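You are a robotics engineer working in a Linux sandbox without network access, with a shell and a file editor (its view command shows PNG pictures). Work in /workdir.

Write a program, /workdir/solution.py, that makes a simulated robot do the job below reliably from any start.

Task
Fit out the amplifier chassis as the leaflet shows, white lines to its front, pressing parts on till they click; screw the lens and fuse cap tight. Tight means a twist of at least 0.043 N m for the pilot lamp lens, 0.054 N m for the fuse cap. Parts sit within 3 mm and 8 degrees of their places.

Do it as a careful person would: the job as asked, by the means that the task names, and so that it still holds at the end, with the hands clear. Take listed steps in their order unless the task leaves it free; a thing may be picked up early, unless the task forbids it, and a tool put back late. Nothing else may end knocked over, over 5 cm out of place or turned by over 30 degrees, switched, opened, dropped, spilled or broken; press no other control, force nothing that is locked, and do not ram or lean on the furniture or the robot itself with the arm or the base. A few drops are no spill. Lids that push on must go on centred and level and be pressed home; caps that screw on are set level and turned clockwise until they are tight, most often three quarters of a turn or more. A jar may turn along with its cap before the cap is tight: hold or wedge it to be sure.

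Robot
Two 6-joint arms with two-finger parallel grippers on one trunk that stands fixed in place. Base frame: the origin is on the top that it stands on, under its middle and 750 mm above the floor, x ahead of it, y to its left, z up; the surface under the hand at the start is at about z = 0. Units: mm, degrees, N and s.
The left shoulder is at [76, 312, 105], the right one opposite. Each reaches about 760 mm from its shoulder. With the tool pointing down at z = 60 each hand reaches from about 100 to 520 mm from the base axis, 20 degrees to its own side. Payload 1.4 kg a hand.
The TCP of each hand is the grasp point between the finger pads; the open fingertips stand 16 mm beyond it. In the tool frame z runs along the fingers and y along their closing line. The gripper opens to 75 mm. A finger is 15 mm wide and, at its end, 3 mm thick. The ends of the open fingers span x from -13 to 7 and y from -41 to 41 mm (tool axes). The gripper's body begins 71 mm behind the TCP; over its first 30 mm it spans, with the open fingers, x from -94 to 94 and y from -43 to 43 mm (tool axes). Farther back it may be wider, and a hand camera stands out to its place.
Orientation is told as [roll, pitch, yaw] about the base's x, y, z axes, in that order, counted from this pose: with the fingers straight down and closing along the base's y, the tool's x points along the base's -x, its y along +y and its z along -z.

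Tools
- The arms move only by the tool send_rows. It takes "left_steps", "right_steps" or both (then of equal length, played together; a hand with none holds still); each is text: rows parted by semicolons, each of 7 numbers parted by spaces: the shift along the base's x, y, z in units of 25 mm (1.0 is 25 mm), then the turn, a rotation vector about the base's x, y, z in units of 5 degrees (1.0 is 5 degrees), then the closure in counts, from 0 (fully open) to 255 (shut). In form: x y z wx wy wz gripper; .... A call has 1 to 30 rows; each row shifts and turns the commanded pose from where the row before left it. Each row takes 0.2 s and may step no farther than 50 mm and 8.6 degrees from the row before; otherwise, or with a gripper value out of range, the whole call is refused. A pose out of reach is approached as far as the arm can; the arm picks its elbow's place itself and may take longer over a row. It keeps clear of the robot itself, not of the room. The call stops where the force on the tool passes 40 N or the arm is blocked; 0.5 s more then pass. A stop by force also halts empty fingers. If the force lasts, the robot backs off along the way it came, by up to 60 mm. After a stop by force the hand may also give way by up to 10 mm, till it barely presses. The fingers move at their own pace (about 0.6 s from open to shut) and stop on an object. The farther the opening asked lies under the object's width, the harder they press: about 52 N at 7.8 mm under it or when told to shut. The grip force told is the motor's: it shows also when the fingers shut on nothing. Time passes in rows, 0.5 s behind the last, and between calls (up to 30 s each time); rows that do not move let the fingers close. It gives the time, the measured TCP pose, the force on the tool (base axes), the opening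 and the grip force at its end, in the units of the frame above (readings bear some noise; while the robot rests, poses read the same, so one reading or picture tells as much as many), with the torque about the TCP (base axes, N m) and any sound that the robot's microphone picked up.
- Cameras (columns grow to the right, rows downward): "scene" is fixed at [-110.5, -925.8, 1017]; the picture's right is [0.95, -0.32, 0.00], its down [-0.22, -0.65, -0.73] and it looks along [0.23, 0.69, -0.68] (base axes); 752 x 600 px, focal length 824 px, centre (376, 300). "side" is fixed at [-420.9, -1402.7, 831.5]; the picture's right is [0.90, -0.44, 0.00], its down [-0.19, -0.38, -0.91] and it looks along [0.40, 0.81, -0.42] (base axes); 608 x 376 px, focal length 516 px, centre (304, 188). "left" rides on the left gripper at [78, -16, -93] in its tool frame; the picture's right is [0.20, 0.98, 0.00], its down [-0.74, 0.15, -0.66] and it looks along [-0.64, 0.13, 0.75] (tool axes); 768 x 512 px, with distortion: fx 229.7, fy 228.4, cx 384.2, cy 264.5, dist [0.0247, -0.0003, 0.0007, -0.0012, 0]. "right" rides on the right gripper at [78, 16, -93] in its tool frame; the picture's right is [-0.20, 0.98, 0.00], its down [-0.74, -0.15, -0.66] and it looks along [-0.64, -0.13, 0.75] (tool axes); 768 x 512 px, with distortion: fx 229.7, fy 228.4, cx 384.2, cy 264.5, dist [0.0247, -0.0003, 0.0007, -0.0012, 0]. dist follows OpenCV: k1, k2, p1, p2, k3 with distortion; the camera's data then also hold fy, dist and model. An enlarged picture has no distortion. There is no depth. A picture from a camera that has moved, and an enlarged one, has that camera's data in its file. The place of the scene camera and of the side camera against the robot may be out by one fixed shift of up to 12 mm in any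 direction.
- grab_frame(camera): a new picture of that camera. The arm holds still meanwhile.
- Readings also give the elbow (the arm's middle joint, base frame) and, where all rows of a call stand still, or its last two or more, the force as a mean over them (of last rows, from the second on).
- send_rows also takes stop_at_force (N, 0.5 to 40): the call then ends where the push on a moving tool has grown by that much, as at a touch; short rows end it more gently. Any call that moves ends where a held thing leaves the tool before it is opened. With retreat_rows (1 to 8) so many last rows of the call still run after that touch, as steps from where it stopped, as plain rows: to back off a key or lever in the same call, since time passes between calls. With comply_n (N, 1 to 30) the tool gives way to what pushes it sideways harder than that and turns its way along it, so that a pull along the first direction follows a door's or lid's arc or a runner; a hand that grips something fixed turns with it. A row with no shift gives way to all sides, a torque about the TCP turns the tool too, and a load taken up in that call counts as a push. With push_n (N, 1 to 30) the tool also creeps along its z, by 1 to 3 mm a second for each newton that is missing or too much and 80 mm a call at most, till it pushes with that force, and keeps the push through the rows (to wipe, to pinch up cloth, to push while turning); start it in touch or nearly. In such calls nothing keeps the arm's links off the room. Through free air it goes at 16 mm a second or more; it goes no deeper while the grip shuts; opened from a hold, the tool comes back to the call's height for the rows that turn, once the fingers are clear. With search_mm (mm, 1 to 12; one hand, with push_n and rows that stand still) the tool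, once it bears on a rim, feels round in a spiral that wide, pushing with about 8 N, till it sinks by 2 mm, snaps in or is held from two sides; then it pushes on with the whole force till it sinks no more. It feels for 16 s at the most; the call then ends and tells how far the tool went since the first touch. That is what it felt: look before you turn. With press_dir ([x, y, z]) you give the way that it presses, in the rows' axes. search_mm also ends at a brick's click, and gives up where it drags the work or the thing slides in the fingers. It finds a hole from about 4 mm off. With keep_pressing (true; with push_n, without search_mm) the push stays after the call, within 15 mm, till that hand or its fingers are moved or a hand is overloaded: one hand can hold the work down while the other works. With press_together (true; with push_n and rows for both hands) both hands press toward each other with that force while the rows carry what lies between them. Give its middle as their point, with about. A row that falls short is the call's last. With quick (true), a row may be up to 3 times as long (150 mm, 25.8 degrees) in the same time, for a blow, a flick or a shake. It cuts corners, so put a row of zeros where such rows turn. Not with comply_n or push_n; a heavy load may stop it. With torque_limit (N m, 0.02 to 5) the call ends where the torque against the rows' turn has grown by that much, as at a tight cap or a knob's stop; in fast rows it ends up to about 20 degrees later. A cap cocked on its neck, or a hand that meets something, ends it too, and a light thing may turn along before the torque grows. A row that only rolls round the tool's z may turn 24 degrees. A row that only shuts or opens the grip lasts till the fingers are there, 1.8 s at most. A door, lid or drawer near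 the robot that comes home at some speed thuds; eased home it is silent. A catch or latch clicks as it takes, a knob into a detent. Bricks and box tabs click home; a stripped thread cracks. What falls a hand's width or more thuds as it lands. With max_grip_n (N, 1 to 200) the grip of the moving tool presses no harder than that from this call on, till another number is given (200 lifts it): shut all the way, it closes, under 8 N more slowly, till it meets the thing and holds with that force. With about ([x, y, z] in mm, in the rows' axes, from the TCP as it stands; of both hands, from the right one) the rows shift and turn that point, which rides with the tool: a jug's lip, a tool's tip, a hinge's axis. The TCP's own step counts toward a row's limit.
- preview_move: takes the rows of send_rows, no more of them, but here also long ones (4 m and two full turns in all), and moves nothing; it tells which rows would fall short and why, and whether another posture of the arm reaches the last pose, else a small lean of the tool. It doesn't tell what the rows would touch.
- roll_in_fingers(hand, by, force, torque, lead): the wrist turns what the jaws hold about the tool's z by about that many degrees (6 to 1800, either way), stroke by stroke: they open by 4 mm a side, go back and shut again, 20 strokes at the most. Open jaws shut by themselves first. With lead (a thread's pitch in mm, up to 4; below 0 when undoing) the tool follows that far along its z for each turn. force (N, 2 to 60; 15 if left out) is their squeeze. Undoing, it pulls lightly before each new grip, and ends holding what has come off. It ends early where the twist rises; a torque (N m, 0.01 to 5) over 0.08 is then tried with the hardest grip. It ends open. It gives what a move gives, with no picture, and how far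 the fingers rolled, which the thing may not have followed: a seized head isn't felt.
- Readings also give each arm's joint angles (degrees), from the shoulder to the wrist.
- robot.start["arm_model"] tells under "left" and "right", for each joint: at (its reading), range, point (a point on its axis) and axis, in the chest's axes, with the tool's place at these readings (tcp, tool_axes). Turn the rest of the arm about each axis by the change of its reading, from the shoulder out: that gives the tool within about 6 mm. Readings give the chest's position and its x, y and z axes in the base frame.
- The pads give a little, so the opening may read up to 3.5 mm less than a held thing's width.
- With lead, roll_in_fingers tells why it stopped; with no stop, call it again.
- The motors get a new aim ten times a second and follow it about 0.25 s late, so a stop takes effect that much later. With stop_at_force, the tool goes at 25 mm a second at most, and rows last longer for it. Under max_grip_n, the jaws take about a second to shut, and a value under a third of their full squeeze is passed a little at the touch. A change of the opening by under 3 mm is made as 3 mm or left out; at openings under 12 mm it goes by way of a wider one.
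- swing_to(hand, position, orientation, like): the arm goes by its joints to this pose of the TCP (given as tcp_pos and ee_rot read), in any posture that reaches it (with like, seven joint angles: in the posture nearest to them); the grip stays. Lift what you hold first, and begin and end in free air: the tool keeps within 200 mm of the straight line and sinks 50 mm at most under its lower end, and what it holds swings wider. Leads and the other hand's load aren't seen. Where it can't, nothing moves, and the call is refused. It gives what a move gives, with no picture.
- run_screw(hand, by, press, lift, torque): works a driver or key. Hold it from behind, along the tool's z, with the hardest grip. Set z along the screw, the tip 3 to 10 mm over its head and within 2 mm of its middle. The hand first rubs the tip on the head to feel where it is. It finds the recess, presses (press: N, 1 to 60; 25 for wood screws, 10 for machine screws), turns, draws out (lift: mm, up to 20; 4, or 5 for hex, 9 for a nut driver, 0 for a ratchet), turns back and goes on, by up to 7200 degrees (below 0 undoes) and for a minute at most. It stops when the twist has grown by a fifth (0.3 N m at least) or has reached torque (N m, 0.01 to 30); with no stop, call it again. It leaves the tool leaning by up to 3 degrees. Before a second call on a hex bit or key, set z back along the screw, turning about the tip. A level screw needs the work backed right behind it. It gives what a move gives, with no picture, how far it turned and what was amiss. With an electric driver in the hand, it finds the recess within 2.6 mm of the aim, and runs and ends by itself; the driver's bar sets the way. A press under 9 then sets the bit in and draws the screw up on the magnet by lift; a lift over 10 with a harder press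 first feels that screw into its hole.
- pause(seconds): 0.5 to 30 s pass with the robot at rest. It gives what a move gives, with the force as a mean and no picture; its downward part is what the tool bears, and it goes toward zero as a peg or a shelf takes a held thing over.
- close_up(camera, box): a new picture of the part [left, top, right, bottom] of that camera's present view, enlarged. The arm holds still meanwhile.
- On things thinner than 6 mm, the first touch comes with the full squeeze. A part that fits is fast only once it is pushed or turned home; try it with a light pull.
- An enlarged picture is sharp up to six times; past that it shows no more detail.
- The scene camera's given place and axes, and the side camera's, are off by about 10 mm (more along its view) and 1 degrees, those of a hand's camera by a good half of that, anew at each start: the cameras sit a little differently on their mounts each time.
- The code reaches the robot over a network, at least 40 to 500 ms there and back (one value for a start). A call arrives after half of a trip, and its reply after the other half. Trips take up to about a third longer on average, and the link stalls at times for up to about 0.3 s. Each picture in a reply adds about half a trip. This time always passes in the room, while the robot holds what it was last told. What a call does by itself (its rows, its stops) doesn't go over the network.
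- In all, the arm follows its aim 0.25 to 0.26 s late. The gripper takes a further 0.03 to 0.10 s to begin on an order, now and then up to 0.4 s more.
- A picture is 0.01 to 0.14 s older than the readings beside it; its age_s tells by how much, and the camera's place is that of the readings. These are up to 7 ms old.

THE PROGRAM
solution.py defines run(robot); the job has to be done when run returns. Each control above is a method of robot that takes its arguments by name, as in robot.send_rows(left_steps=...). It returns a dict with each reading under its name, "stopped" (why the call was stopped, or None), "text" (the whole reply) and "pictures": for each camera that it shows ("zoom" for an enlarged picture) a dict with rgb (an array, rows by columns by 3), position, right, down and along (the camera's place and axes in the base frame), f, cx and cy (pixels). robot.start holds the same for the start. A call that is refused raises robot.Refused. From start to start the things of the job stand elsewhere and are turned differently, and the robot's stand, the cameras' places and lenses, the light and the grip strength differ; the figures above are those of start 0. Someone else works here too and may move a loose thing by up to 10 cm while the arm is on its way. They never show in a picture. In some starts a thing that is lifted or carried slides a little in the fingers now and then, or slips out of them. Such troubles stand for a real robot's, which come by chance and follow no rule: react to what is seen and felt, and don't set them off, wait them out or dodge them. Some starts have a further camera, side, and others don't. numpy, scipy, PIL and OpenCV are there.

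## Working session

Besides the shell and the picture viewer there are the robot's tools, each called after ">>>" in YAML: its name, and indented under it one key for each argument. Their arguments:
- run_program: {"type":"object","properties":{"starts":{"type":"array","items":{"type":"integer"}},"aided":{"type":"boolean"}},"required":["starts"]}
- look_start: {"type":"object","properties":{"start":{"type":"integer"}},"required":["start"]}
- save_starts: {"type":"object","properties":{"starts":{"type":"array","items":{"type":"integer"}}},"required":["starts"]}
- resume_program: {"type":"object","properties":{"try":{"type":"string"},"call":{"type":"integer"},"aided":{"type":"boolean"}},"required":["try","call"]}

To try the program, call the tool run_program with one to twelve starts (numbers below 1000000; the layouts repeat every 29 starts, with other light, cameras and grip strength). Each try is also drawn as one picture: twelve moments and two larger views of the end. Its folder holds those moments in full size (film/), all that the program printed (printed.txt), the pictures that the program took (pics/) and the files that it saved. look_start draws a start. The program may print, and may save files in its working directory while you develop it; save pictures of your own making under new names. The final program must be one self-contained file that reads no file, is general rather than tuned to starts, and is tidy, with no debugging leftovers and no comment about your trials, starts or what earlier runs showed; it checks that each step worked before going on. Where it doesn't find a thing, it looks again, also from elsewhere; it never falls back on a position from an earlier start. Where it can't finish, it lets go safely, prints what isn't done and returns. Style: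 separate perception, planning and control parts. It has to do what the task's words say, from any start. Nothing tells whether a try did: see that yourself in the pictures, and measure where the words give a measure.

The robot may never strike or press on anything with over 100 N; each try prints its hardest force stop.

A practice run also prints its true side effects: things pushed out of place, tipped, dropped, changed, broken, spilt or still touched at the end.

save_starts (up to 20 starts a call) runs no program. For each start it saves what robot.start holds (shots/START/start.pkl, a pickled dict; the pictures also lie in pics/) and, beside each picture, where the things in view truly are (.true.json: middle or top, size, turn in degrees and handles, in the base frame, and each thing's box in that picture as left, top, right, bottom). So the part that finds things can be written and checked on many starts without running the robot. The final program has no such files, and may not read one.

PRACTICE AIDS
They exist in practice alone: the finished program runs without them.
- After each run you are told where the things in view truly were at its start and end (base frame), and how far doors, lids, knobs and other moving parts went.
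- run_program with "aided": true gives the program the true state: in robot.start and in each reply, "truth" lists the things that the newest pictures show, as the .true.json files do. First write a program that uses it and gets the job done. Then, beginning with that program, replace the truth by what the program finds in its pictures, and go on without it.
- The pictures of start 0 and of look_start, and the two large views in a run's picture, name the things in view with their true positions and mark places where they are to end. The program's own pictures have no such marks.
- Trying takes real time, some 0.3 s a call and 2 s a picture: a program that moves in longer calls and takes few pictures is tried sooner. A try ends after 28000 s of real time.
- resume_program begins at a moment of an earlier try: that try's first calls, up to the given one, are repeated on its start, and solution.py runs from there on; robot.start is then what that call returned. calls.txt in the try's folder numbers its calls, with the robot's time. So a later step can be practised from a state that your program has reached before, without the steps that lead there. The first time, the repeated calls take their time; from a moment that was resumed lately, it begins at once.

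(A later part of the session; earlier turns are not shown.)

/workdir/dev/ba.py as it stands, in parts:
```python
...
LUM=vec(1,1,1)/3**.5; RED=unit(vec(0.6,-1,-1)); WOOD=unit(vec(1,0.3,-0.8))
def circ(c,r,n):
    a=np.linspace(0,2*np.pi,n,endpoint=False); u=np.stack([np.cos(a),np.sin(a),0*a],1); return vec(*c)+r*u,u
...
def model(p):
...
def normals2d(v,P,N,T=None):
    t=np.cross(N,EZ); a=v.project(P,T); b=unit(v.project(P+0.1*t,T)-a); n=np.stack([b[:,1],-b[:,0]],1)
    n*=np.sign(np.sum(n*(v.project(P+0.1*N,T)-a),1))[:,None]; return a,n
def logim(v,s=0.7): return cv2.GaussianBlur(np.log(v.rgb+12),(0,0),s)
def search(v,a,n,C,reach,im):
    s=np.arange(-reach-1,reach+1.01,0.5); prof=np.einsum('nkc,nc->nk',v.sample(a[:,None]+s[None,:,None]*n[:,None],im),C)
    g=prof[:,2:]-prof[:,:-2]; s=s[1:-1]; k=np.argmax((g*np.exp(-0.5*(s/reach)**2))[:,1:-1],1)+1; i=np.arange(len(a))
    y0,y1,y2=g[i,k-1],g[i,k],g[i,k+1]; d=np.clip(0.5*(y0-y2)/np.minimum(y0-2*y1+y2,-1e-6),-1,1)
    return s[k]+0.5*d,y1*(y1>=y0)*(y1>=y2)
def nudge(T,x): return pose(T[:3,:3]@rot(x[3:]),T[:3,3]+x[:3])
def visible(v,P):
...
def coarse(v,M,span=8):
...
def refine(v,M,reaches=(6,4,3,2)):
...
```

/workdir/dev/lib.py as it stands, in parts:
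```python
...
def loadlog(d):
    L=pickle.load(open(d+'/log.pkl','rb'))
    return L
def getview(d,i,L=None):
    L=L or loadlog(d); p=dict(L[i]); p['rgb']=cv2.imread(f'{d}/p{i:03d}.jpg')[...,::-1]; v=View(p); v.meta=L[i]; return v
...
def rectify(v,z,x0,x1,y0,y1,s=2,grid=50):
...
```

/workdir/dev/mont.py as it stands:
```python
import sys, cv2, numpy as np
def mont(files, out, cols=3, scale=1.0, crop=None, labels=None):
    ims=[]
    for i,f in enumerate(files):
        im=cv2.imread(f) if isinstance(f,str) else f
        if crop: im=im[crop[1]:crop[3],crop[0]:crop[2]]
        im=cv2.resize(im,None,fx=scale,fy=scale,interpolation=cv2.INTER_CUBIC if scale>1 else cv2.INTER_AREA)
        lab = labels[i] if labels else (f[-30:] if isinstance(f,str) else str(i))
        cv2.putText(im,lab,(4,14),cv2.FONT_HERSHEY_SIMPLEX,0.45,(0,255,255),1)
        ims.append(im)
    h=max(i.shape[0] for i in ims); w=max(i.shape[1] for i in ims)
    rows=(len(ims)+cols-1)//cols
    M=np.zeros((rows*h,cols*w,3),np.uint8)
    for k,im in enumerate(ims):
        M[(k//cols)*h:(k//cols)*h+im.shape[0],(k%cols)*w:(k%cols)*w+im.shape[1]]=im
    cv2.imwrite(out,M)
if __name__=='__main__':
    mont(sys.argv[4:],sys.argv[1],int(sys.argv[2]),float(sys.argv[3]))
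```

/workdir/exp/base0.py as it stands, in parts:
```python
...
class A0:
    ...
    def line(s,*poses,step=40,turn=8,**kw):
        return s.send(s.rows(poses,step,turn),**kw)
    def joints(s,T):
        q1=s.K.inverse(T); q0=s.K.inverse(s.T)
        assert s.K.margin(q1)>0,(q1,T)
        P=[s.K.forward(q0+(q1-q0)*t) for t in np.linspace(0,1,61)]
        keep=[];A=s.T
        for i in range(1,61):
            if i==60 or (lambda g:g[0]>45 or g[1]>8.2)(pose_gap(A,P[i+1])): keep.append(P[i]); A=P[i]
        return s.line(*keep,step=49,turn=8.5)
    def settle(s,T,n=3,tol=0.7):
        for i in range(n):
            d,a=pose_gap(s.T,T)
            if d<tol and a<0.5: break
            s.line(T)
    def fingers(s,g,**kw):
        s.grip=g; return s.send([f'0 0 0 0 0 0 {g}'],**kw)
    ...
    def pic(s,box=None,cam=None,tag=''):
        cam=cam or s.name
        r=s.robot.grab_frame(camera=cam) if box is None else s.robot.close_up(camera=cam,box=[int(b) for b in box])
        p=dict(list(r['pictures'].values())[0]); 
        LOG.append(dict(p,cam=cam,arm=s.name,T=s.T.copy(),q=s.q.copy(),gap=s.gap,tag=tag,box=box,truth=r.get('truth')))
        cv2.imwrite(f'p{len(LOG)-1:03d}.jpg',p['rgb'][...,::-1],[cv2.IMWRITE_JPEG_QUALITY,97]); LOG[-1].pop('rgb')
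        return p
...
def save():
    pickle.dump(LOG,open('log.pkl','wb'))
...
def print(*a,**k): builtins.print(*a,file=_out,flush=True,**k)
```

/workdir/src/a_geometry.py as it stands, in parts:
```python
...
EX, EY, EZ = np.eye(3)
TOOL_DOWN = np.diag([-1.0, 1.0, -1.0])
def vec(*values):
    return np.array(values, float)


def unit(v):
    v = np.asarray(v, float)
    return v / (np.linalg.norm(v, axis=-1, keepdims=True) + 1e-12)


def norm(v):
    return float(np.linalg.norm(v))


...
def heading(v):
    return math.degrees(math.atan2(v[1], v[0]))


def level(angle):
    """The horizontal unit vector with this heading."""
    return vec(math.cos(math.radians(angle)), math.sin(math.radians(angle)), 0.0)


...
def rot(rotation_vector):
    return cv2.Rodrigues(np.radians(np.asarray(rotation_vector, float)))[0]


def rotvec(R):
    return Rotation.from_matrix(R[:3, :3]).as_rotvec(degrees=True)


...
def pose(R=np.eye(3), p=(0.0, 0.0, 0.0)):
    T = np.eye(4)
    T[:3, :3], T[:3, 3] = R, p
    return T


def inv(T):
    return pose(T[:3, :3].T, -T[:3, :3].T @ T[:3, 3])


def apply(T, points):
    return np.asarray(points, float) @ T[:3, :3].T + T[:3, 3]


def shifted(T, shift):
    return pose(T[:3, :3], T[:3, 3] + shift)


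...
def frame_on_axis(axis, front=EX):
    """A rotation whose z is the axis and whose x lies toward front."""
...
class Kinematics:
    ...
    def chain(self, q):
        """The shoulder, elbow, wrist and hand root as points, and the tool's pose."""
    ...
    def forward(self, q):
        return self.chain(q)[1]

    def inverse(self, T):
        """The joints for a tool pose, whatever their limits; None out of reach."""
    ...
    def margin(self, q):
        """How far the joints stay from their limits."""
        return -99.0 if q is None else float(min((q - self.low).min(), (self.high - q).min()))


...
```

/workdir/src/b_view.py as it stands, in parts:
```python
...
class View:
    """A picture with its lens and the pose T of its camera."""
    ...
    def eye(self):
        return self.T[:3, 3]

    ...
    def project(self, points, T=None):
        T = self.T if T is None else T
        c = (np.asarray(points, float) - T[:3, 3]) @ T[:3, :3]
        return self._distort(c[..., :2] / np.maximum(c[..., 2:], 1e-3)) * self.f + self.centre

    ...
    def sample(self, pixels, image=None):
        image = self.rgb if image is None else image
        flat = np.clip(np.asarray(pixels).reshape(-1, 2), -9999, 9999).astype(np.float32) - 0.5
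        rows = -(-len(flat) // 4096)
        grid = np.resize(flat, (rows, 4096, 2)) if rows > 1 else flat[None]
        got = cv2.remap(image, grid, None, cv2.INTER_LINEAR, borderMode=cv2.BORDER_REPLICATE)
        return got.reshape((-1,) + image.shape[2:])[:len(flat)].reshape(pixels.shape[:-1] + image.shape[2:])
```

```bash
cd /workdir; ls runs/007_start6/p*.jpg | tail -9 | tr '\n' ' '; python3 dev/mont.py v/m1.png 2 1.0 $(ls runs/007_start6/p*.jpg | tail -8 | sed -n '1p;2p;5p;6p')
cat > dev/t5.py <<'E'
exec(open('/workdir/dev/ba.py').read().split("if __name__")[0])
p=pickle.load(open('dev/ba1.pkl','rb'))[0]; M=model(p); out=[]
for d,fy in (('runs/007_start0',347),('runs/007_start6',447),('runs/007_start10',347),('runs/007_start22',447)):
    L=loadlog(d); B=pose(np.eye(3),(259,fy-247,0))
    for i,l in enumerate(L):
        if l['cam']!='left': continue
        v=getview(d,i,L); v.read=inv(B)@v.T; v.T=v.read; s=coarse(v,M); r=refine(v,M,(6,4,3,2,2))
        if r is None: continue
        ok,m,n,e=r; J=np.stack([np.sum((v.project(M[1][ok],nudge(v.T,np.eye(6)[a]*0.01))-v.project(M[1][ok]))*n,1)/0.01 for a in range(6)],1)
        g=abs(e)<0.7; H=J[g].T@J[g]/0.4**2
        out.append(dict(d=d,i=i,T=v.T,read=v.read,H=H,n=g.sum(),frac=g.mean(),s=s,q=l['q'],Tr=inv(B)@l['T'],tag=l['tag'],B=B))
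pickle.dump(out,open('dev/cal.pkl','wb'))
for o in out:
    if o['tag'][0]=='b' and o['d'][-2:]=='t6': print(o['tag'],o['n'],round(o['frac'],2),(o['T']-o['read'])[:3,3],rotvec(o['T'][:3,:3]@o['read'][:3,:3].T),o['q'])
E
python3 dev/t5.py
```

```text
runs/007_start6/p043.jpg runs/007_start6/p044.jpg runs/007_start6/p045.jpg runs/007_start6/p046.jpg runs/007_start6/p047.jpg runs/007_start6/p048.jpg runs/007_start6/p049.jpg runs/007_start6/p050.jpg runs/007_start6/p051.jpg b1 239 0.91 [-2.18 10.32 -5.46] [-1.27 -1.65 -5.36] [ 24.5  -1.9 105.8  76.9  18.7  14.3]
b-1 212 0.89 [-1.73  9.88 -5.49] [-1.37 -1.58 -5.54] [ 24.1  -1.2 106.3  76.7  18.   13.9]
b1 215 0.9 [-1.96 10.49 -5.4 ] [-1.28 -1.57 -5.35] [ 24.3  -2.2 106.2  76.6  18.9  14.4]
b-1 213 0.87 [-1.78  9.76 -5.52] [-1.28 -1.63 -5.6 ] [ 24.4  -1.6 106.8  76.2  18.3  14. ]
b1 170 0.9 [-12.89  -5.59  -2.68] [-0.16 -2.26 -5.06] [ 37.  -19.1 120.7  82.1  23.2 -47.6]
b-1 165 0.9 [-13.08  -6.61  -2.61] [-0.24 -2.27 -5.3 ] [ 36.1 -18.8 121.   81.9  22.2 -48.8]
b1 167 0.93 [-12.95  -5.32  -2.59] [-0.27 -2.23 -4.99] [ 36.6 -19.2 120.9  81.8  23.4 -47.8]
b-1 180 0.95 [-12.89  -6.51  -2.2 ] [-0.19 -2.18 -5.25] [ 36.7 -18.4 121.2  81.6  22.4 -47.9]
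b1 213 0.92 [-8.91  5.8  -5.74] [-0.83 -2.3  -5.18] [ 32.9 -10.2 109.8  82.9  20.4  -4.8]
b-1 203 0.9 [-8.65  5.77 -5.26] [-1.04 -2.18 -5.39] [ 32.6  -9.2 109.7  83.1  19.4  -4.9]
b1 213 0.91 [-8.89  6.03 -5.44] [-0.93 -2.25 -5.11] [ 33.1 -10.2 110.   83.2  20.5  -4.9]
b-1 204 0.9 [-8.46  5.98 -5.39] [-1.1  -2.15 -5.39] [ 32.5  -9.2 110.1  82.8  19.4  -5.2]
b1 153 0.89 [19.67 -3.31 -2.32] [-0.13  3.49 -5.49] [-16.2 -11.  113.3  78.  -14.6  84.3]
b-1 134 0.86 [20.45 -4.29 -2.87] [-0.09  3.63 -5.65] [-16.6 -10.5 114.1  77.5 -15.4  83.8]
b1 143 0.91 [19.93 -3.41 -2.51] [-0.07  3.59 -5.56] [-15.9 -11.4 113.5  77.6 -14.3  84.6]
b-1 106 0.82 [18.38  6.7  -2.23] [-3.36  2.89 -5.92] [-17.  -10.8 114.3  77.  -15.5  83.5]
```

View /workdir/v/m1.png

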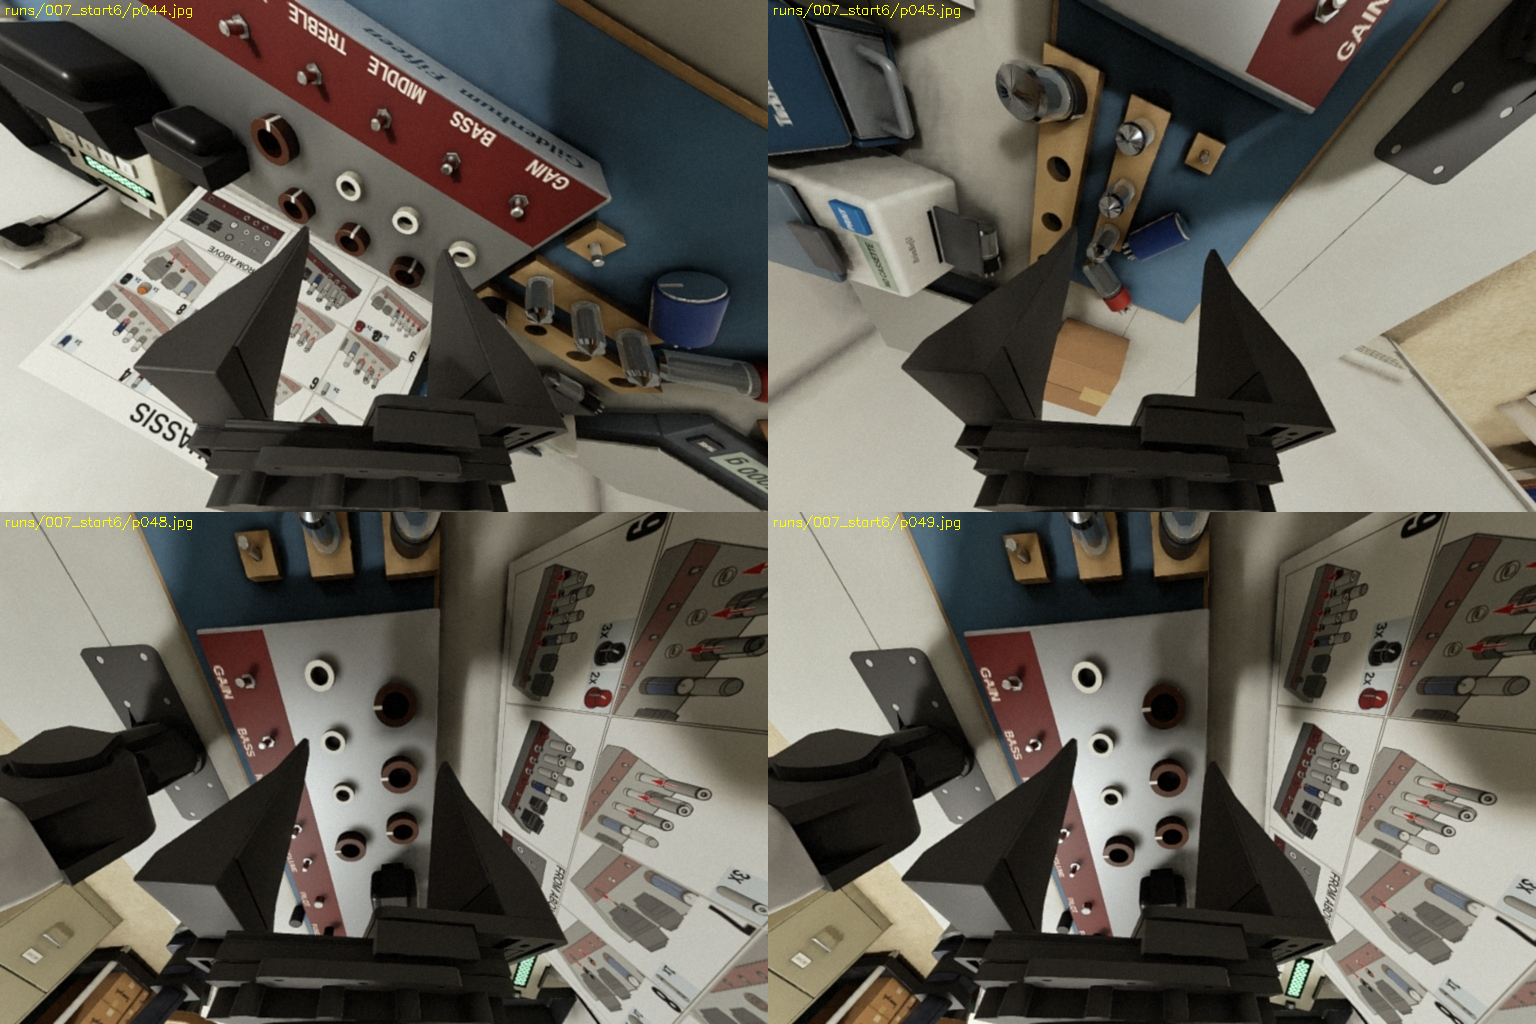

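```bash
cd /workdir; tail -4 runs/007_start6/log.txt; cat > dev/t6.py <<'E'
exec(open('/workdir/dev/lib.py').read())
C=pickle.load(open('dev/cal.pkl','rb'))
st=pickle.load(open('shots/0/start.pkl','rb')); K=Kinematics(st['arm_model']['left'],[0,0,105])
def nudge(T,x): return pose(T[:3,:3]@rot(x[3:]),T[:3,3]+x[:3])
def torques(q):
    (s,e,w,r),T=K.chain(q); side=np.cross(EZ,level(q[0])); g=apply(T,vec(-35,0,-95))
    m=[(1.4,(s+e)/2,1),(1.0,(e+w)/2,2),(0.45,(w+r)/2,3),(1.1,g,5)]
    ax=[EZ,side,side,side,np.cross(side,unit(r-w)),T[:3,2]]; o=[s,s,e,w,r,r]
    return vec(*[sum(np.cross(p-o[j],-EZ*9.81e-3*k)@ax[j] for k,p,n in m if n>=j) for j in range(6)])
def fk(q,dl):
    K2=K.__class__.__new__(K.__class__); K2.__dict__.update(K.__dict__); K2.UPPER_ARM=264+dl[0]; K2.FOREARM=252.24+dl[1]; K2.WRIST=74+dl[2]
    return K2.forward(q)
for d in sorted({c['d'] for c in C}):
    D=[c for c in C if c['d']==d and c['n']>90 and c['frac']>0.8]
    prev={c['i']:c['q'] for c in C if c['d']==d}
    for c in D:
        c['qq']=K.inverse(c['B']@c['Tr']); c['tau']=torques(c['qq']); c['mount']=inv(c['Tr'])@c['read']
        c['L']=np.linalg.cholesky(np.linalg.inv(np.linalg.inv(c['H'])+np.diag([.3,.3,.3,.08,.08,.08])**2)).T
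        c['dir']=np.tanh((c['q']-prev.get(c['i']-1,c['q']))/0.5) if c['tag']=='r' else -int(c['tag'][1:])*vec(1,-1,-1,1,1,1)
    M0=D[0]['mount']
    for name,use in (('off','ob'),('off+mount','obm'),('+sag','obms'),('+back','obmsk'),('+len','obmskl'),('+gain','obmskg'),('+baserot','obmskr')):
        sig=np.r_[[3]*6,[10,10,3],np.array([1,1,1.])*(1 if 'r' in use else 1e-3),np.array([4,4,4,.7,.7,.7])*(1 if 'm' in use else 1e-3),[.5 if 's' in use else 1e-4]*6,[.3 if 'k' in use else 1e-4]*6,[2 if 'l' in use else 1e-3]*3,[0.02 if 'g' in use else 1e-5]*6]
        def err(x):
            x=x*sig; Bm=pose(rot(x[9:12]),x[6:9]); Mm=M0@pose(rot(x[15:18]),x[12:15]); E=[]
            for c in D:
                T=Bm@inv(c['B'])@fk(c['qq']*(1+x[33:39])+x[:6]+x[18:24]*c['tau']-x[24:30]*c['dir'],x[30:33])@Mm
                E.append(np.r_[T[:3,3]-c['T'][:3,3],rotvec(c['T'][:3,:3].T@T[:3,:3])])
            return np.array(E)
        o=least_squares(lambda x:np.r_[np.concatenate([c['L']@e for c,e in zip(D,err(x))]),x],np.zeros(len(sig)),loss='soft_l1',f_scale=2,max_nfev=15)
        E=err(o.x); x=o.x*sig
        tip=np.array([e[:3]+c['T'][:3,:3]@np.cross(np.radians(e[3:]),vec(0,0,135)) for c,e in zip(D,E)])
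        print(d[-7:],len(D),name,round(o.cost),'med',np.median(abs(E),0),'tip',np.median(abs(tip),0),np.percentile(np.linalg.norm(tip,axis=1),90).round(2))
        if name=='+back': print('   off',x[:6],'base',x[6:9],'mount',x[12:18],'\n   sag',x[18:24],'back',x[24:30], 'M0',M0[:3,3])
E
time python3 dev/t6.py
```

```text
no y [ -1.9  29.8  91.2 123.8 -39.7  67.1]
no yshut [ -1.9  29.8  91.2 123.8 -39.7  67.1]
no x [  5.   39.9  75.4 126.6 -45.8 -18.7]
no xshut [  5.   39.9  75.4 126.6 -45.8 -18.7]
_start0 52 off 993 med [0.68 1.   0.44 0.21 0.17 0.29] tip [0.91 0.94 0.53] 3.08
_start0 52 off+mount 495 med [0.36 0.36 0.3  0.15 0.17 0.15] tip [0.26 0.51 0.25] 1.12
_start0 52 +sag 445 med [0.34 0.39 0.29 0.11 0.16 0.15] tip [0.26 0.49 0.3 ] 1.08
_start0 52 +back 409 med [0.26 0.37 0.3  0.1  0.13 0.11] tip [0.2  0.35 0.28] 1.01
   off [-0.82 -0.47  1.    1.98 -2.36  0.01] base [ 9.98 -1.17 -3.73] mount [ 2.48  2.9  -1.04 -0.16 -0.05 -0.26] 
   sag [ 0.   -0.01 -0.08 -0.03 -0.88 -0.  ] back [ 0.11  0.02 -0.01  0.01  0.04  0.01] M0 [ 76.54 -15.61 -92.83]
_start0 52 +len 403 med [0.25 0.34 0.22 0.09 0.14 0.1 ] tip [0.24 0.38 0.22] 1.0
_start0 52 +gain 398 med [0.31 0.36 0.24 0.1  0.12 0.13] tip [0.27 0.35 0.21] 1.06
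_start0 52 +baserot 192 med [0.21 0.33 0.18 0.09 0.06 0.07] tip [0.15 0.27 0.21] 0.94
start10 51 off 845 med [0.81 0.58 0.32 0.16 0.21 0.22] tip [0.94 0.77 0.59] 2.65
start10 51 off+mount 483 med [0.3  0.34 0.19 0.09 0.17 0.15] tip [0.29 0.63 0.33] 1.3
start10 51 +sag 427 med [0.28 0.38 0.3  0.14 0.13 0.19] tip [0.32 0.54 0.25] 1.15
start10 51 +back 346 med [0.26 0.25 0.25 0.13 0.1  0.11] tip [0.18 0.23 0.3 ] 1.05
   off [-0.5  -0.21  0.43  1.19 -0.95  1.64] base [ 4.99 -0.52 -2.03] mount [-2.55  0.72 -0.41 -0.11 -0.16  0.18] 
   sag [-0.    0.04 -0.05  0.01 -0.77  0.28] back [0.16 0.03 0.02 0.03 0.03 0.03] M0 [ 76.07 -16.86 -92.9 ]
start10 51 +len 344 med [0.26 0.26 0.27 0.13 0.1  0.1 ] tip [0.17 0.23 0.33] 1.06
start10 51 +gain 342 med [0.27 0.27 0.28 0.13 0.09 0.12] tip [0.15 0.24 0.33] 1.05
start10 51 +baserot 125 med [0.24 0.19 0.15 0.09 0.05 0.06] tip [0.17 0.17 0.17] 0.71
start22 52 off 2566 med [2.03 2.59 1.79 0.21 0.17 0.2 ] tip [1.96 2.69 1.74] 11.38
start22 52 off+mount 517 med [0.28 0.47 0.29 0.21 0.13 0.16] tip [0.28 0.52 0.29] 1.39
start22 52 +sag 435 med [0.36 0.43 0.32 0.15 0.12 0.11] tip [0.26 0.45 0.32] 1.33
start22 52 +back 368 med [0.32 0.36 0.23 0.14 0.12 0.09] tip [0.2  0.27 0.29] 1.21
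   off [ 0.18 -0.22 -0.02 -1.84  1.1   1.42] base [-7.59  0.45 -0.74] mount [ 5.77 -2.73 -7.35 -0.43 -0.19 -0.46] 
   sag [ 0.    0.02  0.04  0.28 -0.89 -0.16] back [0.14 0.02 0.02 0.04 0.07 0.04] M0 [ 77.9  -17.27 -92.26]
start22 52 +len 353 med [0.32 0.38 0.29 0.14 0.11 0.09] tip [0.18 0.27 0.29] 1.12
start22 52 +gain 360 med [0.31 0.32 0.23 0.14 0.13 0.08] tip [0.19 0.26 0.3 ] 1.16
start22 52 +baserot 142 med [0.28 0.31 0.22 0.07 0.06 0.04] tip [0.19 0.22 0.21] 0.84
_start6 50 off 1660 med [1.52 1.14 0.61 0.35 0.2  0.31] tip [1.31 0.82 0.61] 5.73
_start6 50 off+mount 544 med [0.27 0.45 0.3  0.15 0.16 0.16] tip [0.34 0.45 0.36] 1.52
_start6 50 +sag 469 med [0.34 0.39 0.3  0.1  0.12 0.15] tip [0.31 0.42 0.3 ] 1.4
_start6 50 +back 444 med [0.36 0.4  0.33 0.1  0.11 0.13] tip [0.29 0.28 0.3 ] 1.28
   off [-0.08 -0.29 -0.19  1.2   0.69  5.71] base [ 5.92 -1.01 -1.88] mount [ 4.93 -1.11 -0.56 -0.39 -0.6  -0.58] 
   sag [-0.    0.02  0.11  0.3  -0.78  0.2 ] back [ 0.09 -0.    0.02  0.02  0.03 -0.01] M0 [ 76.68 -15.41 -92.29]
_start6 50 +len 433 med [0.35 0.35 0.31 0.1  0.13 0.12] tip [0.3  0.31 0.32] 1.26
_start6 50 +gain 440 med [0.37 0.37 0.32 0.12 0.12 0.12] tip [0.29 0.29 0.3 ] 1.27
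_start6 50 +baserot 263 med [0.23 0.25 0.22 0.09 0.07 0.1 ] tip [0.26 0.3  0.22] 0.91
real	1m52.165s
user	2m16.613s
sys	0m0.212s
```

```bash
cd /workdir
cat > exp/e3.py <<'E'
def run(robot):
    L=A0(robot,'left'); R=A0(robot,'right')
    L.line(shifted(L.T,EZ*(160-L.T[2,3])))
    S=robot.start['pictures']['scene']
    L.joints(pose(rot(EY*-20)@TOOL_DOWN,(250,300,220)))
    def show(T,tag):
        if L.K.margin(L.K.inverse(T))<1: print('no',tag,L.K.inverse(T)); return
        L.joints(T); L.settle(T); L.show(tag)
        v=View(S)
        for c,h in ((vec(-10,0,-30),62),(vec(-10,0,-90),130)):
            u=v.project(apply(L.T,c)); w=h*S['f']/norm(L.T[:3,3]-S['position'])
            L.pic([u[0]-w*1.25,u[1]-w,u[0]+w*1.25,u[1]+w],cam='scene',tag=tag)
    p=vec(280,20,300)
    los=unit(p-S['position'])
    for name,ax in (('y',1),('x',0)):
        best=None
        for sg in (1,-1):
            for a in range(0,360,10):
                F=frame_on_axis(los*sg)@rot(EZ*a); Rm=F[:,[1,2,0]] if ax==1 else F[:,[2,0,1]]
                T=pose(Rm,p); m=L.K.margin(L.K.inverse(T))
                if Rm[2,2]<0.1 and (best is None or m>best[0]): best=(m,T)
        show(best[1],name); L.fingers(255); show(best[1],name+'shut'); L.fingers(0)
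    def out(A,p,yaw,t):
        d=unit(vec(p[0]-60,p[1]-A.K.base[1],0))
        return pose(rot(np.cross(d,EZ)*t)@rot(EZ*(heading(d)+yaw))@TOOL_DOWN,p)
    for p,yaw,t in (((230,250,190),0,20),((210,330,120),0,0),((210,220,120),24,0),((220,110,130),45,0),((210,100,130),-40,0),((260,130,170),-50,10),((230,60,150),60,5),((230,150,180),30,12),((230,300,180),0,12),((220,440,130),-40,0)):
        T=out(L,p,yaw,t)
        if L.K.margin(L.K.inverse(T))<1: print('skip',p,L.K.inverse(T)); continue
        L.joints(T); L.pic(tag='c')
        for b in ([20,0,404,256],[364,0,748,256]): L.pic(b,tag='c')
    save()
E
cat src/a_geometry.py src/b_view.py exp/base0.py exp/e3.py > solution.py
```

```text
(no output)
```

>>> run_program:
  starts: [6]

```text
start 6: the program ran to its end; ended at 52 s after 64 calls; force stops 0; side effects: none; picture: runs/008_start6/film.png
truly, at the start (base frame, mm): mains fuse middle [217.0, 447.0, 25.0], turned -90.0 degrees; power tube middle [413.0, 653.0, 15.0], turned 18.0 degrees; power tube middle [331.0, 451.0, 51.0], turned -120.0 degrees; rectifier tube middle [252.0, 623.0, 25.0], turned -41.0 degrees; filter capacitor middle [225.0, 537.0, 25.0], turned -17.0 degrees; preamp tube middle [270.0, 552.0, 42.0], turned -90.0 degrees; preamp tube middle [270.0, 502.0, 42.0], turned -90.0 degrees; preamp tube middle [270.0, 452.0, 42.0], turned -90.0 degrees; tube shield middle [290.0, -192.0, 21.0], turned 89.0 degrees; tube shield middle [339.0, -187.0, 41.0], turned -90.0 degrees; tube shield middle [284.0, -241.0, 21.0], turned -12.0 degrees; fuse cap middle [136.0, 14.0, 22.0], turned -135.0 degrees; pilot lamp lens middle [312.0, -25.0, 17.0], turned -46.0 degrees; amplifier knob middle [256.0, -29.0, 18.0], turned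 167.0 degrees; amplifier knob middle [279.0, -75.0, 18.0], turned -71.0 degrees; amplifier knob middle [286.0, -144.0, 18.0], turned -42.0 degrees
truly, at the end (base frame, mm): mains fuse middle [217.0, 447.0, 25.0], turned -90.0 degrees; power tube middle [413.0, 653.0, 15.0], turned 18.0 degrees; power tube middle [331.0, 451.0, 51.0], turned -120.0 degrees; rectifier tube middle [252.0, 623.0, 25.0], turned -41.0 degrees; filter capacitor middle [225.0, 537.0, 25.0], turned -17.0 degrees; preamp tube middle [270.0, 552.0, 42.0], turned -90.0 degrees; preamp tube middle [270.0, 502.0, 42.0], turned -90.0 degrees; preamp tube middle [270.0, 452.0, 42.0], turned -90.0 degrees; tube shield middle [290.0, -192.0, 21.0], turned 89.0 degrees; tube shield middle [339.0, -187.0, 41.0], turned -90.0 degrees; tube shield middle [284.0, -241.0, 21.0], turned -12.0 degrees; fuse cap middle [136.0, 14.0, 22.0], turned -135.0 degrees; pilot lamp lens middle [312.0, -25.0, 17.0], turned -46.0 degrees; amplifier knob middle [256.0, -29.0, 18.0], turned 167.0 degrees; amplifier knob middle [279.0, -75.0, 18.0], turned -71.0 degrees; amplifier knob middle [286.0, -144.0, 18.0], turned -42.0 degrees
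```

```bash
cd /workdir; d=$(ls -d runs/* | tail -1); cat $d/log.txt; cat > dev/t7.py <<'E'
exec(open('/workdir/dev/lib.py').read())
d='runs/008_start6'; L=loadlog(d); ims=[]
for i,ax,(a0,a1,b0,b1,s) in ((0,0,(-90,50,-95,25,5)),(1,0,(-140,140,-210,30,2.5)),(4,1,(-70,70,-95,25,5)),(5,1,(-140,140,-210,30,2.5))):
    v=getview(d,i,L); A,Z=np.meshgrid(np.arange(a0,a1,1/s),np.arange(b0,b1,1/s))
    P=np.zeros(A.shape+(3,)); P[...,ax]=A; P[...,2]=Z
    im=np.clip((v.sample(v.project(apply(L[i]['T'],P)))/255)**0.6*255,0,255)[...,::-1].astype(np.uint8).copy()
    g=10 if s>3 else 20
    for k in range(-300,300,g):
        if a0<k<a1: c=int((k-a0)*s); im[::4,c]=(0,255,255); cv2.putText(im,str(k),(c+1,im.shape[0]-3),0,0.35,(0,0,255))
        if b0<k<b1: r=int((k-b0)*s); im[r,::4]=(0,255,255); cv2.putText(im,str(k),(0,r-2),0,0.35,(0,0,255))
    ims.append(im)
mont(ims,'v/m1.png',2)
E
python3 dev/t7.py
```

```text
y t=6.4 [280.1  19.8 299.5] [-63.6, -46.9, 4.6] F [ 0.2 -0.5 -0.5] [4. 0. 0.] gap 75.0 0.1  
yshut t=11.2 [280.3  19.7 299.6] [-63.5, -46.8, 4.7] F [ 1.1 -1.   0.9] [2. 2. 1.] gap 0.0 40.3  
x t=18.9 [279.6  19.4 298.9] [67.3, -37.7, -141.0] F [-0.4  0.3 -0.2] [ 4. -1.  1.] gap 75.0 0.0  
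xshut t=21.7 [279.6  19.9 300.1] [67.2, -37.7, -140.9] F [0.7 0.3 0.1] [4. 2. 0.] gap 0.0 45.4  
```

View /workdir/v/m1.png

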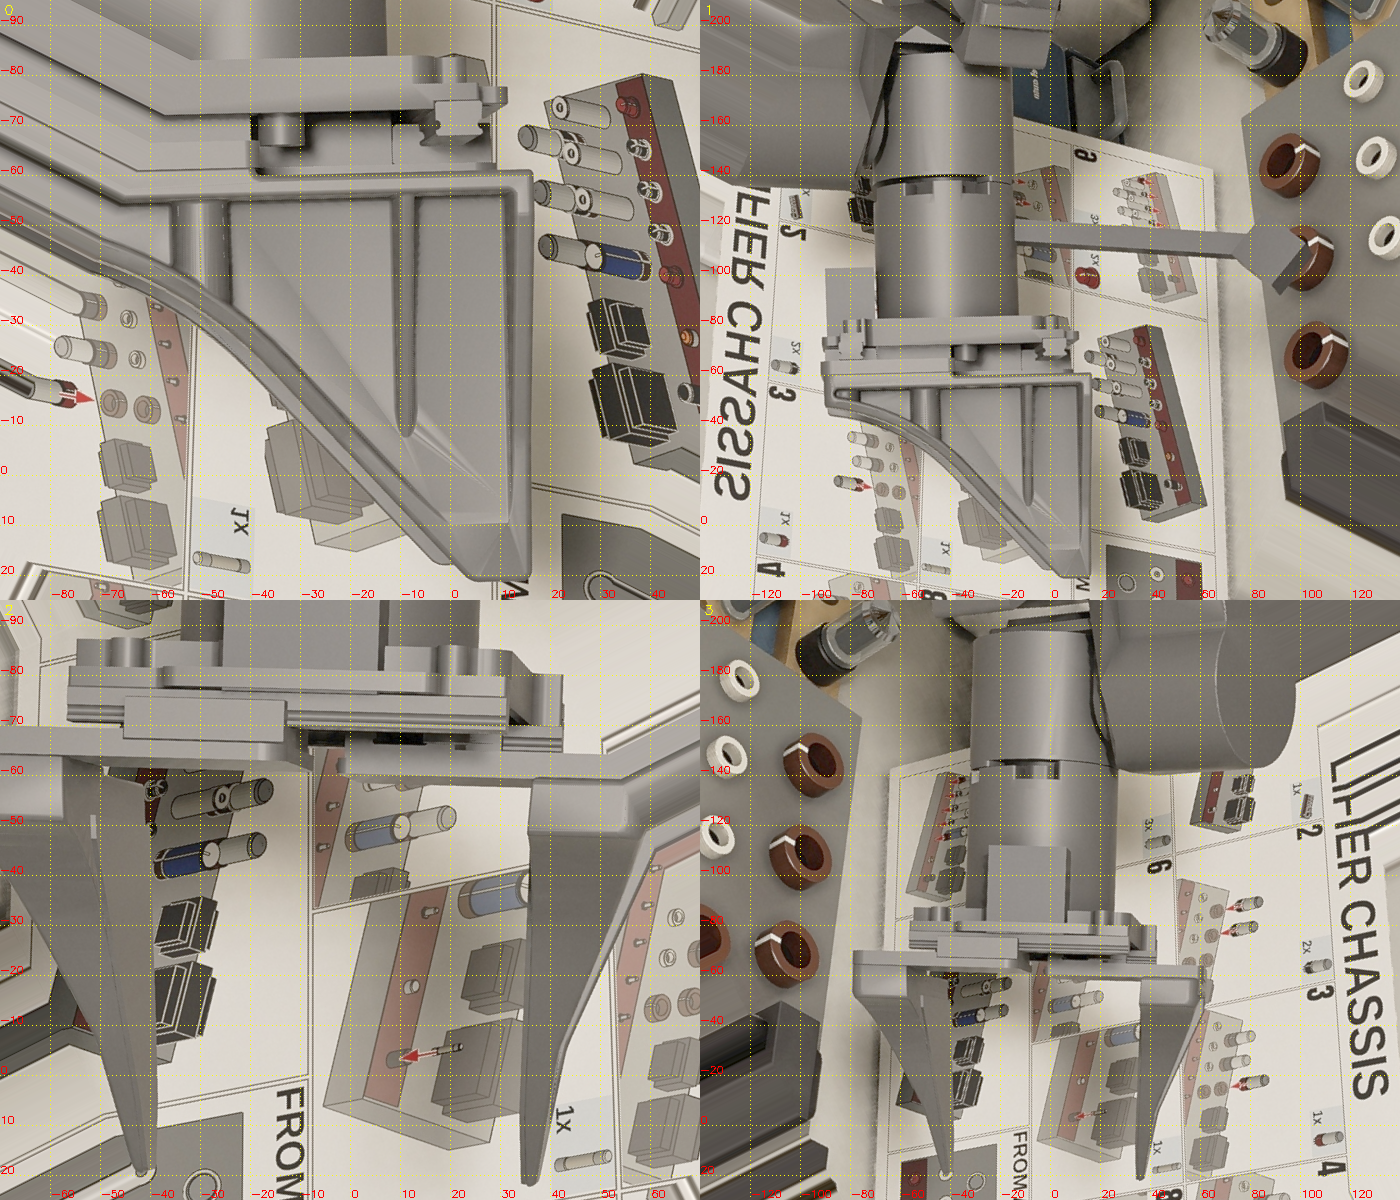

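```bash
cd /workdir
cat > dev/t8.py <<'E'
exec(open('/workdir/dev/ba.py').read().split("if __name__")[0])
p=pickle.load(open('dev/ba1.pkl','rb'))[0]; M=model(p); d='runs/008_start6'; L=loadlog(d); B=pose(np.eye(3),(259,200,0))
C=[c for c in pickle.load(open('dev/cal.pkl','rb')) if c['d']=='runs/007_start6' and c['frac']>0.85]
st=pickle.load(open('shots/0/start.pkl','rb')); K=Kinematics(st['arm_model']['left'],[0,0,105])
M0=inv(C[0]['Tr'])@C[0]['read']
def pred(x,Tr): return pose(rot(x[9:12]),x[6:9])@inv(B)@K.forward(K.inverse(Tr)+x[:6])@M0@pose(rot(x[15:18]),x[12:15])
def err(x):
    E=[]
    for c in C[::2]:
        T=pred(x,B@c['Tr']); E+=[T[:3,3]-c['T'][:3,3],3*rotvec(c['T'][:3,:3].T@T[:3,:3])]
    return np.r_[np.concatenate(E),x*0.1]
x=least_squares(err,np.zeros(18),loss='soft_l1',max_nfev=15).x; print(x)
out={}
for i in range(8,len(L),3):
    v=getview(d,i,L); v.T=T0=pred(x,L[i]['T']); r=refine(v,M,(3,2,2)); print(i,(v.T-T0)[:3,3],None if r is None else len(r[0])); 
    if norm((v.T-T0)[:3,3])>1.5: v.T=T0
    for j in range(3): out[i+j]=v.T
pickle.dump(out,open('dev/v8.pkl','wb'))
mont([f'{d}/p{i:03d}.jpg' for i in (12,13,18,19,21,22,27,36)],'v/m1.png',2,0.9)
E
python3 dev/t8.py
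```

```text
[ 0.41  0.16  0.05  1.96  0.43  6.61  9.4  -3.47 -1.38 -0.2  -0.85 -0.3   3.21 -1.13 -0.58 -0.47 -0.13 -1.14]
8 [-0.22 -1.33  0.41] 474
11 [-1.24 -0.51 -0.32] 128
14 [-1.38 -0.2  -0.89] 120
17 [-0.74 -0.73 -1.68] 156
20 [-0.79  0.54 -1.26] 71
23 [-0.55 -1.45 -0.8 ] 113
26 [-1.31 -1.66 -2.11] 133
29 [-0.76 -1.85 -0.72] 285
32 [ 0.18 -0.77  0.49] 329
35 [-0.06 -0.08 -0.62] 152
```

View /workdir/v/m1.png

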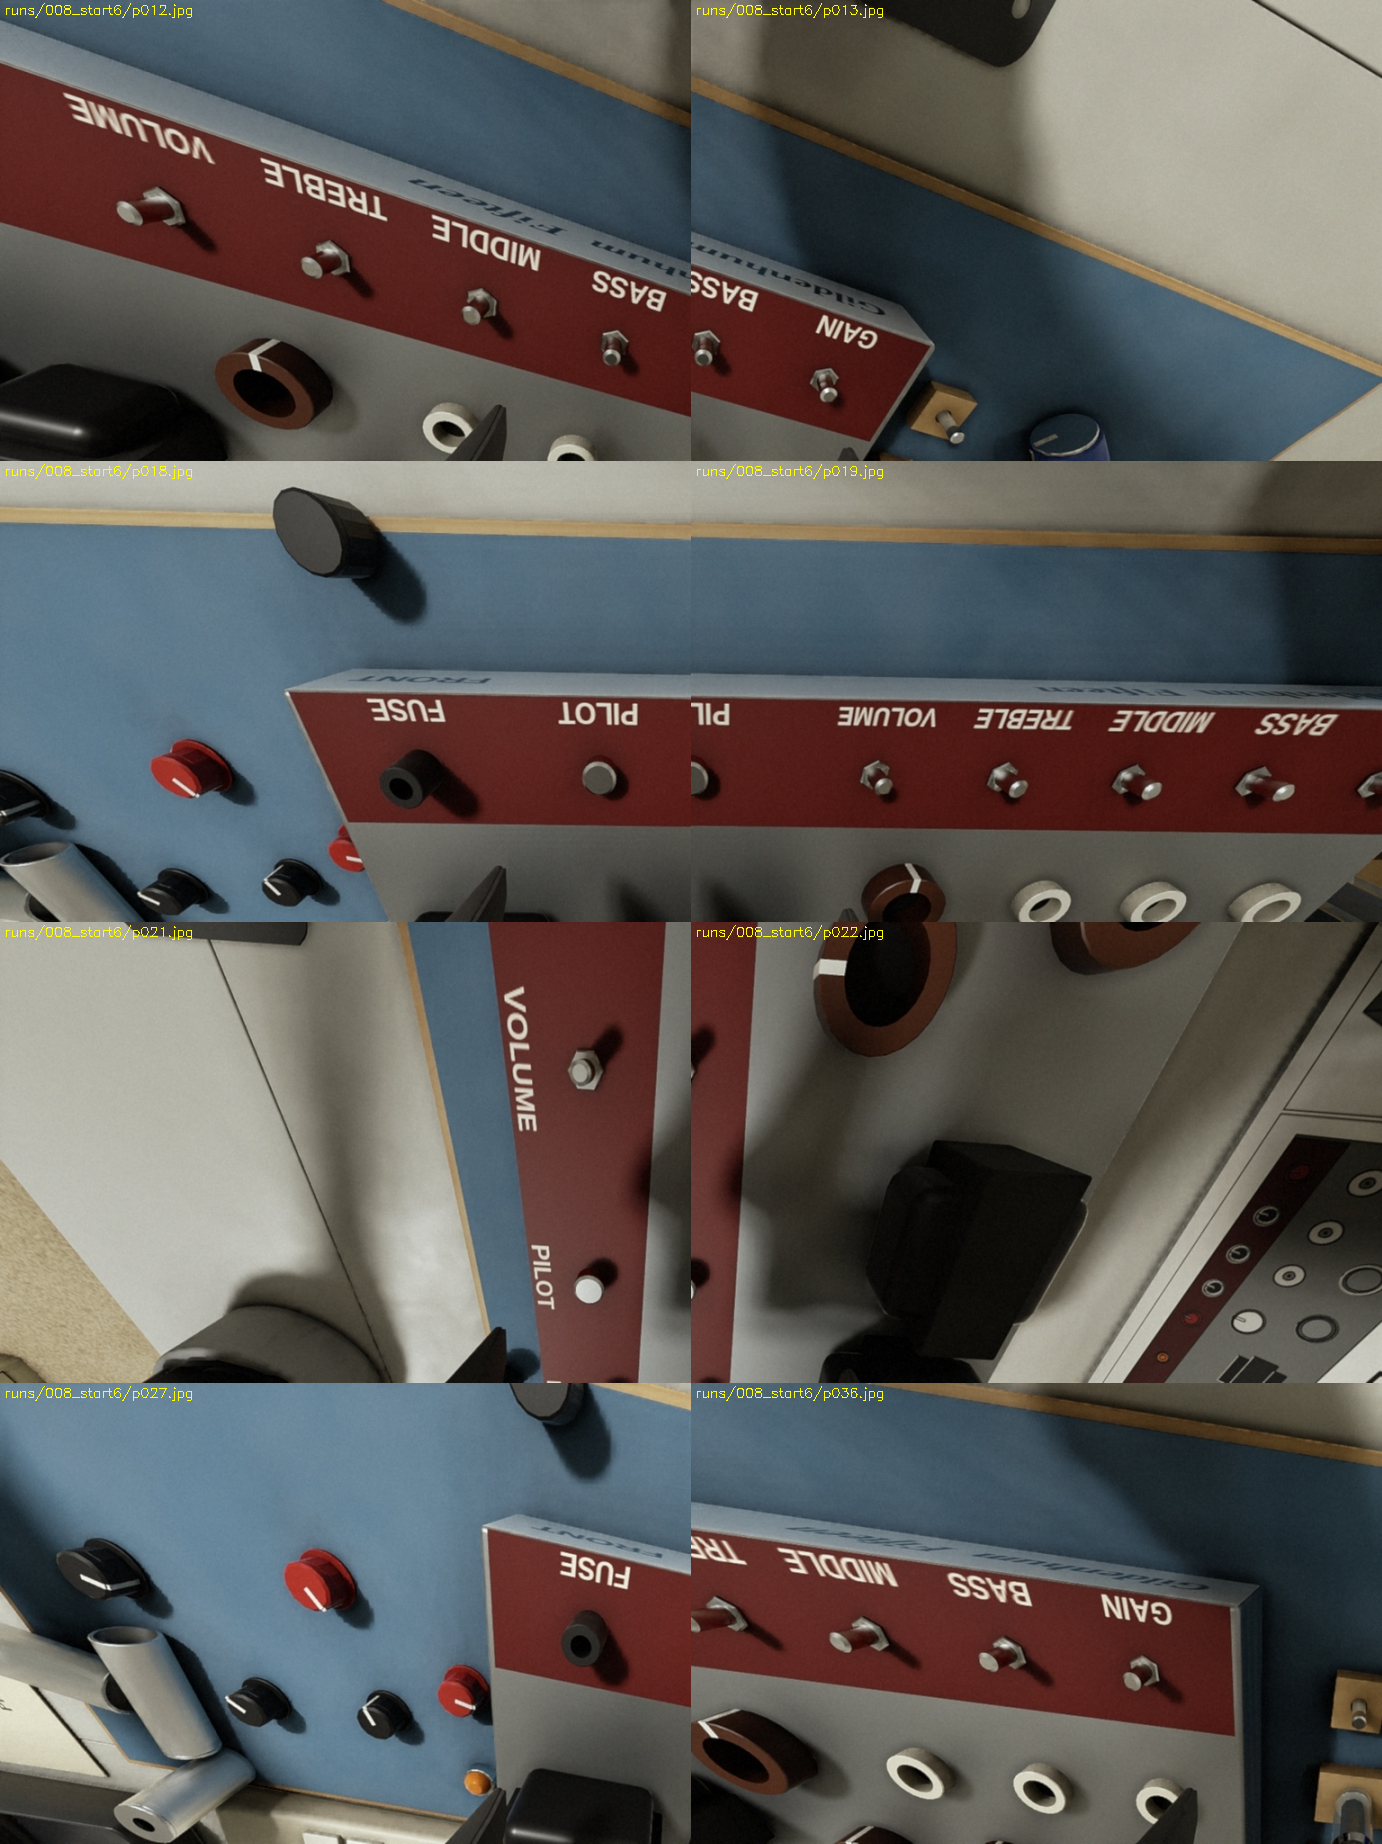

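```bash
cd /workdir; cat > dev/t9.py <<'E'
exec(open('/workdir/dev/ba.py').read().split("if __name__")[0])
p=pickle.load(open('dev/ba1.pkl','rb'))[0]; M=model(p); d='runs/008_start6'; L=loadlog(d); P=pickle.load(open('dev/v8.pkl','rb'))
V=[]
for i in P:
    if L[i]['box'] is None: continue
    v=getview(d,i,L); v.T=P[i]; v.im=logim(v); V.append(v)
for d2,i,T,rd in pickle.load(open('dev/ba1.pkl','rb'))[1]:
    for j in (1,2):
        v=getview(d2,i+j); v.T=T; v.im=logim(v); V.append(v)
def fit(name,c,rs,zs):
    best=None
    def pts(x):
        g=[circ(x[:3],x[3+k],24) for k in range(len(rs))]
        return np.concatenate([a for a,b in g]),np.concatenate([b for a,b in g]),np.concatenate([np.tile(r[1],(24,1)) for r in rs])
    for z in zs:
        x=np.r_[c,z,[r[0] for r in rs]]
        for reach in (6,4,3,2):
            Pp,N,C=pts(x); obs=[]
            for v in V:
                if visible(v,Pp).all() and norm(v.eye-x[:3])<230:
                    a,n=normals2d(v,Pp,N); s,w=search(v,a,n,C,reach,v.im); g=w>0.03; obs.append((v,g,(a+s[:,None]*n)[g],n[g]))
            o=least_squares(lambda x:np.concatenate([np.sum((v.project(pts(x)[0][g])-m)*n,1) for v,g,m,n in obs]),x,loss='cauchy',f_scale=reach/4); x=o.x
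        sc=np.sum(abs(o.fun)<0.8)
        if best is None or sc>best[0]: best=(sc,len(o.fun),len(obs),x)
    print(name,best)
for y in (165,117,69,21,-27): fit('shaft',(-59,y),[(2.8,-unit(vec(.3,1,1)))],(71,74,77))
fit('pilot',(-59,-95),[(5.8,-unit(vec(0,1,1)))],(64,67,70))
fit('holder',(-59,-160),[(3.4,LUM),(6.5,RED)],(73,77,80))
fit('fuse',(-42,247),[(2.8,-LUM)],(41,))
ims=[]
for i,z in ((26,59),(26,100),(26,118)):
    v=getview(d,i,L); v.T=P[i]; ims.append(rectify(v,z,-100,110,-220,20,2.5,20))
for i,z in ((23,59),(23,100),(23,118)):
    v=getview(d,i,L); v.T=P[i]; ims.append(rectify(v,z,-100,110,-220,20,2.5,20))
mont([(np.clip(i/255.,0,1)**0.6*255).astype(np.uint8) for i in ims],'v/m1.png',3)
E
python3 dev/t9.py
```

```text
shaft (np.int64(307), 317, 16, array([-59.05, 165.02,  72.27,   3.12]))
shaft (np.int64(345), 360, 19, array([-59.07, 117.01,  72.37,   3.11]))
shaft (np.int64(249), 283, 17, array([-59.07,  68.93,  72.31,   3.12]))
shaft (np.int64(183), 220, 14, array([-59.07,  20.91,  72.31,   3.06]))
shaft (np.int64(146), 199, 14, array([-59.15, -27.04,  72.41,   3.05]))
pilot (np.int64(73), 112, 8, array([-58.9 , -95.13,  68.28,   5.97]))
holder (np.int64(165), 236, 8, array([ -59.06, -160.26,   79.67,    3.61,    6.7 ]))
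fuse (np.int64(72), 96, 7, array([-42.45, 247.39,  40.97,   2.89]))
```

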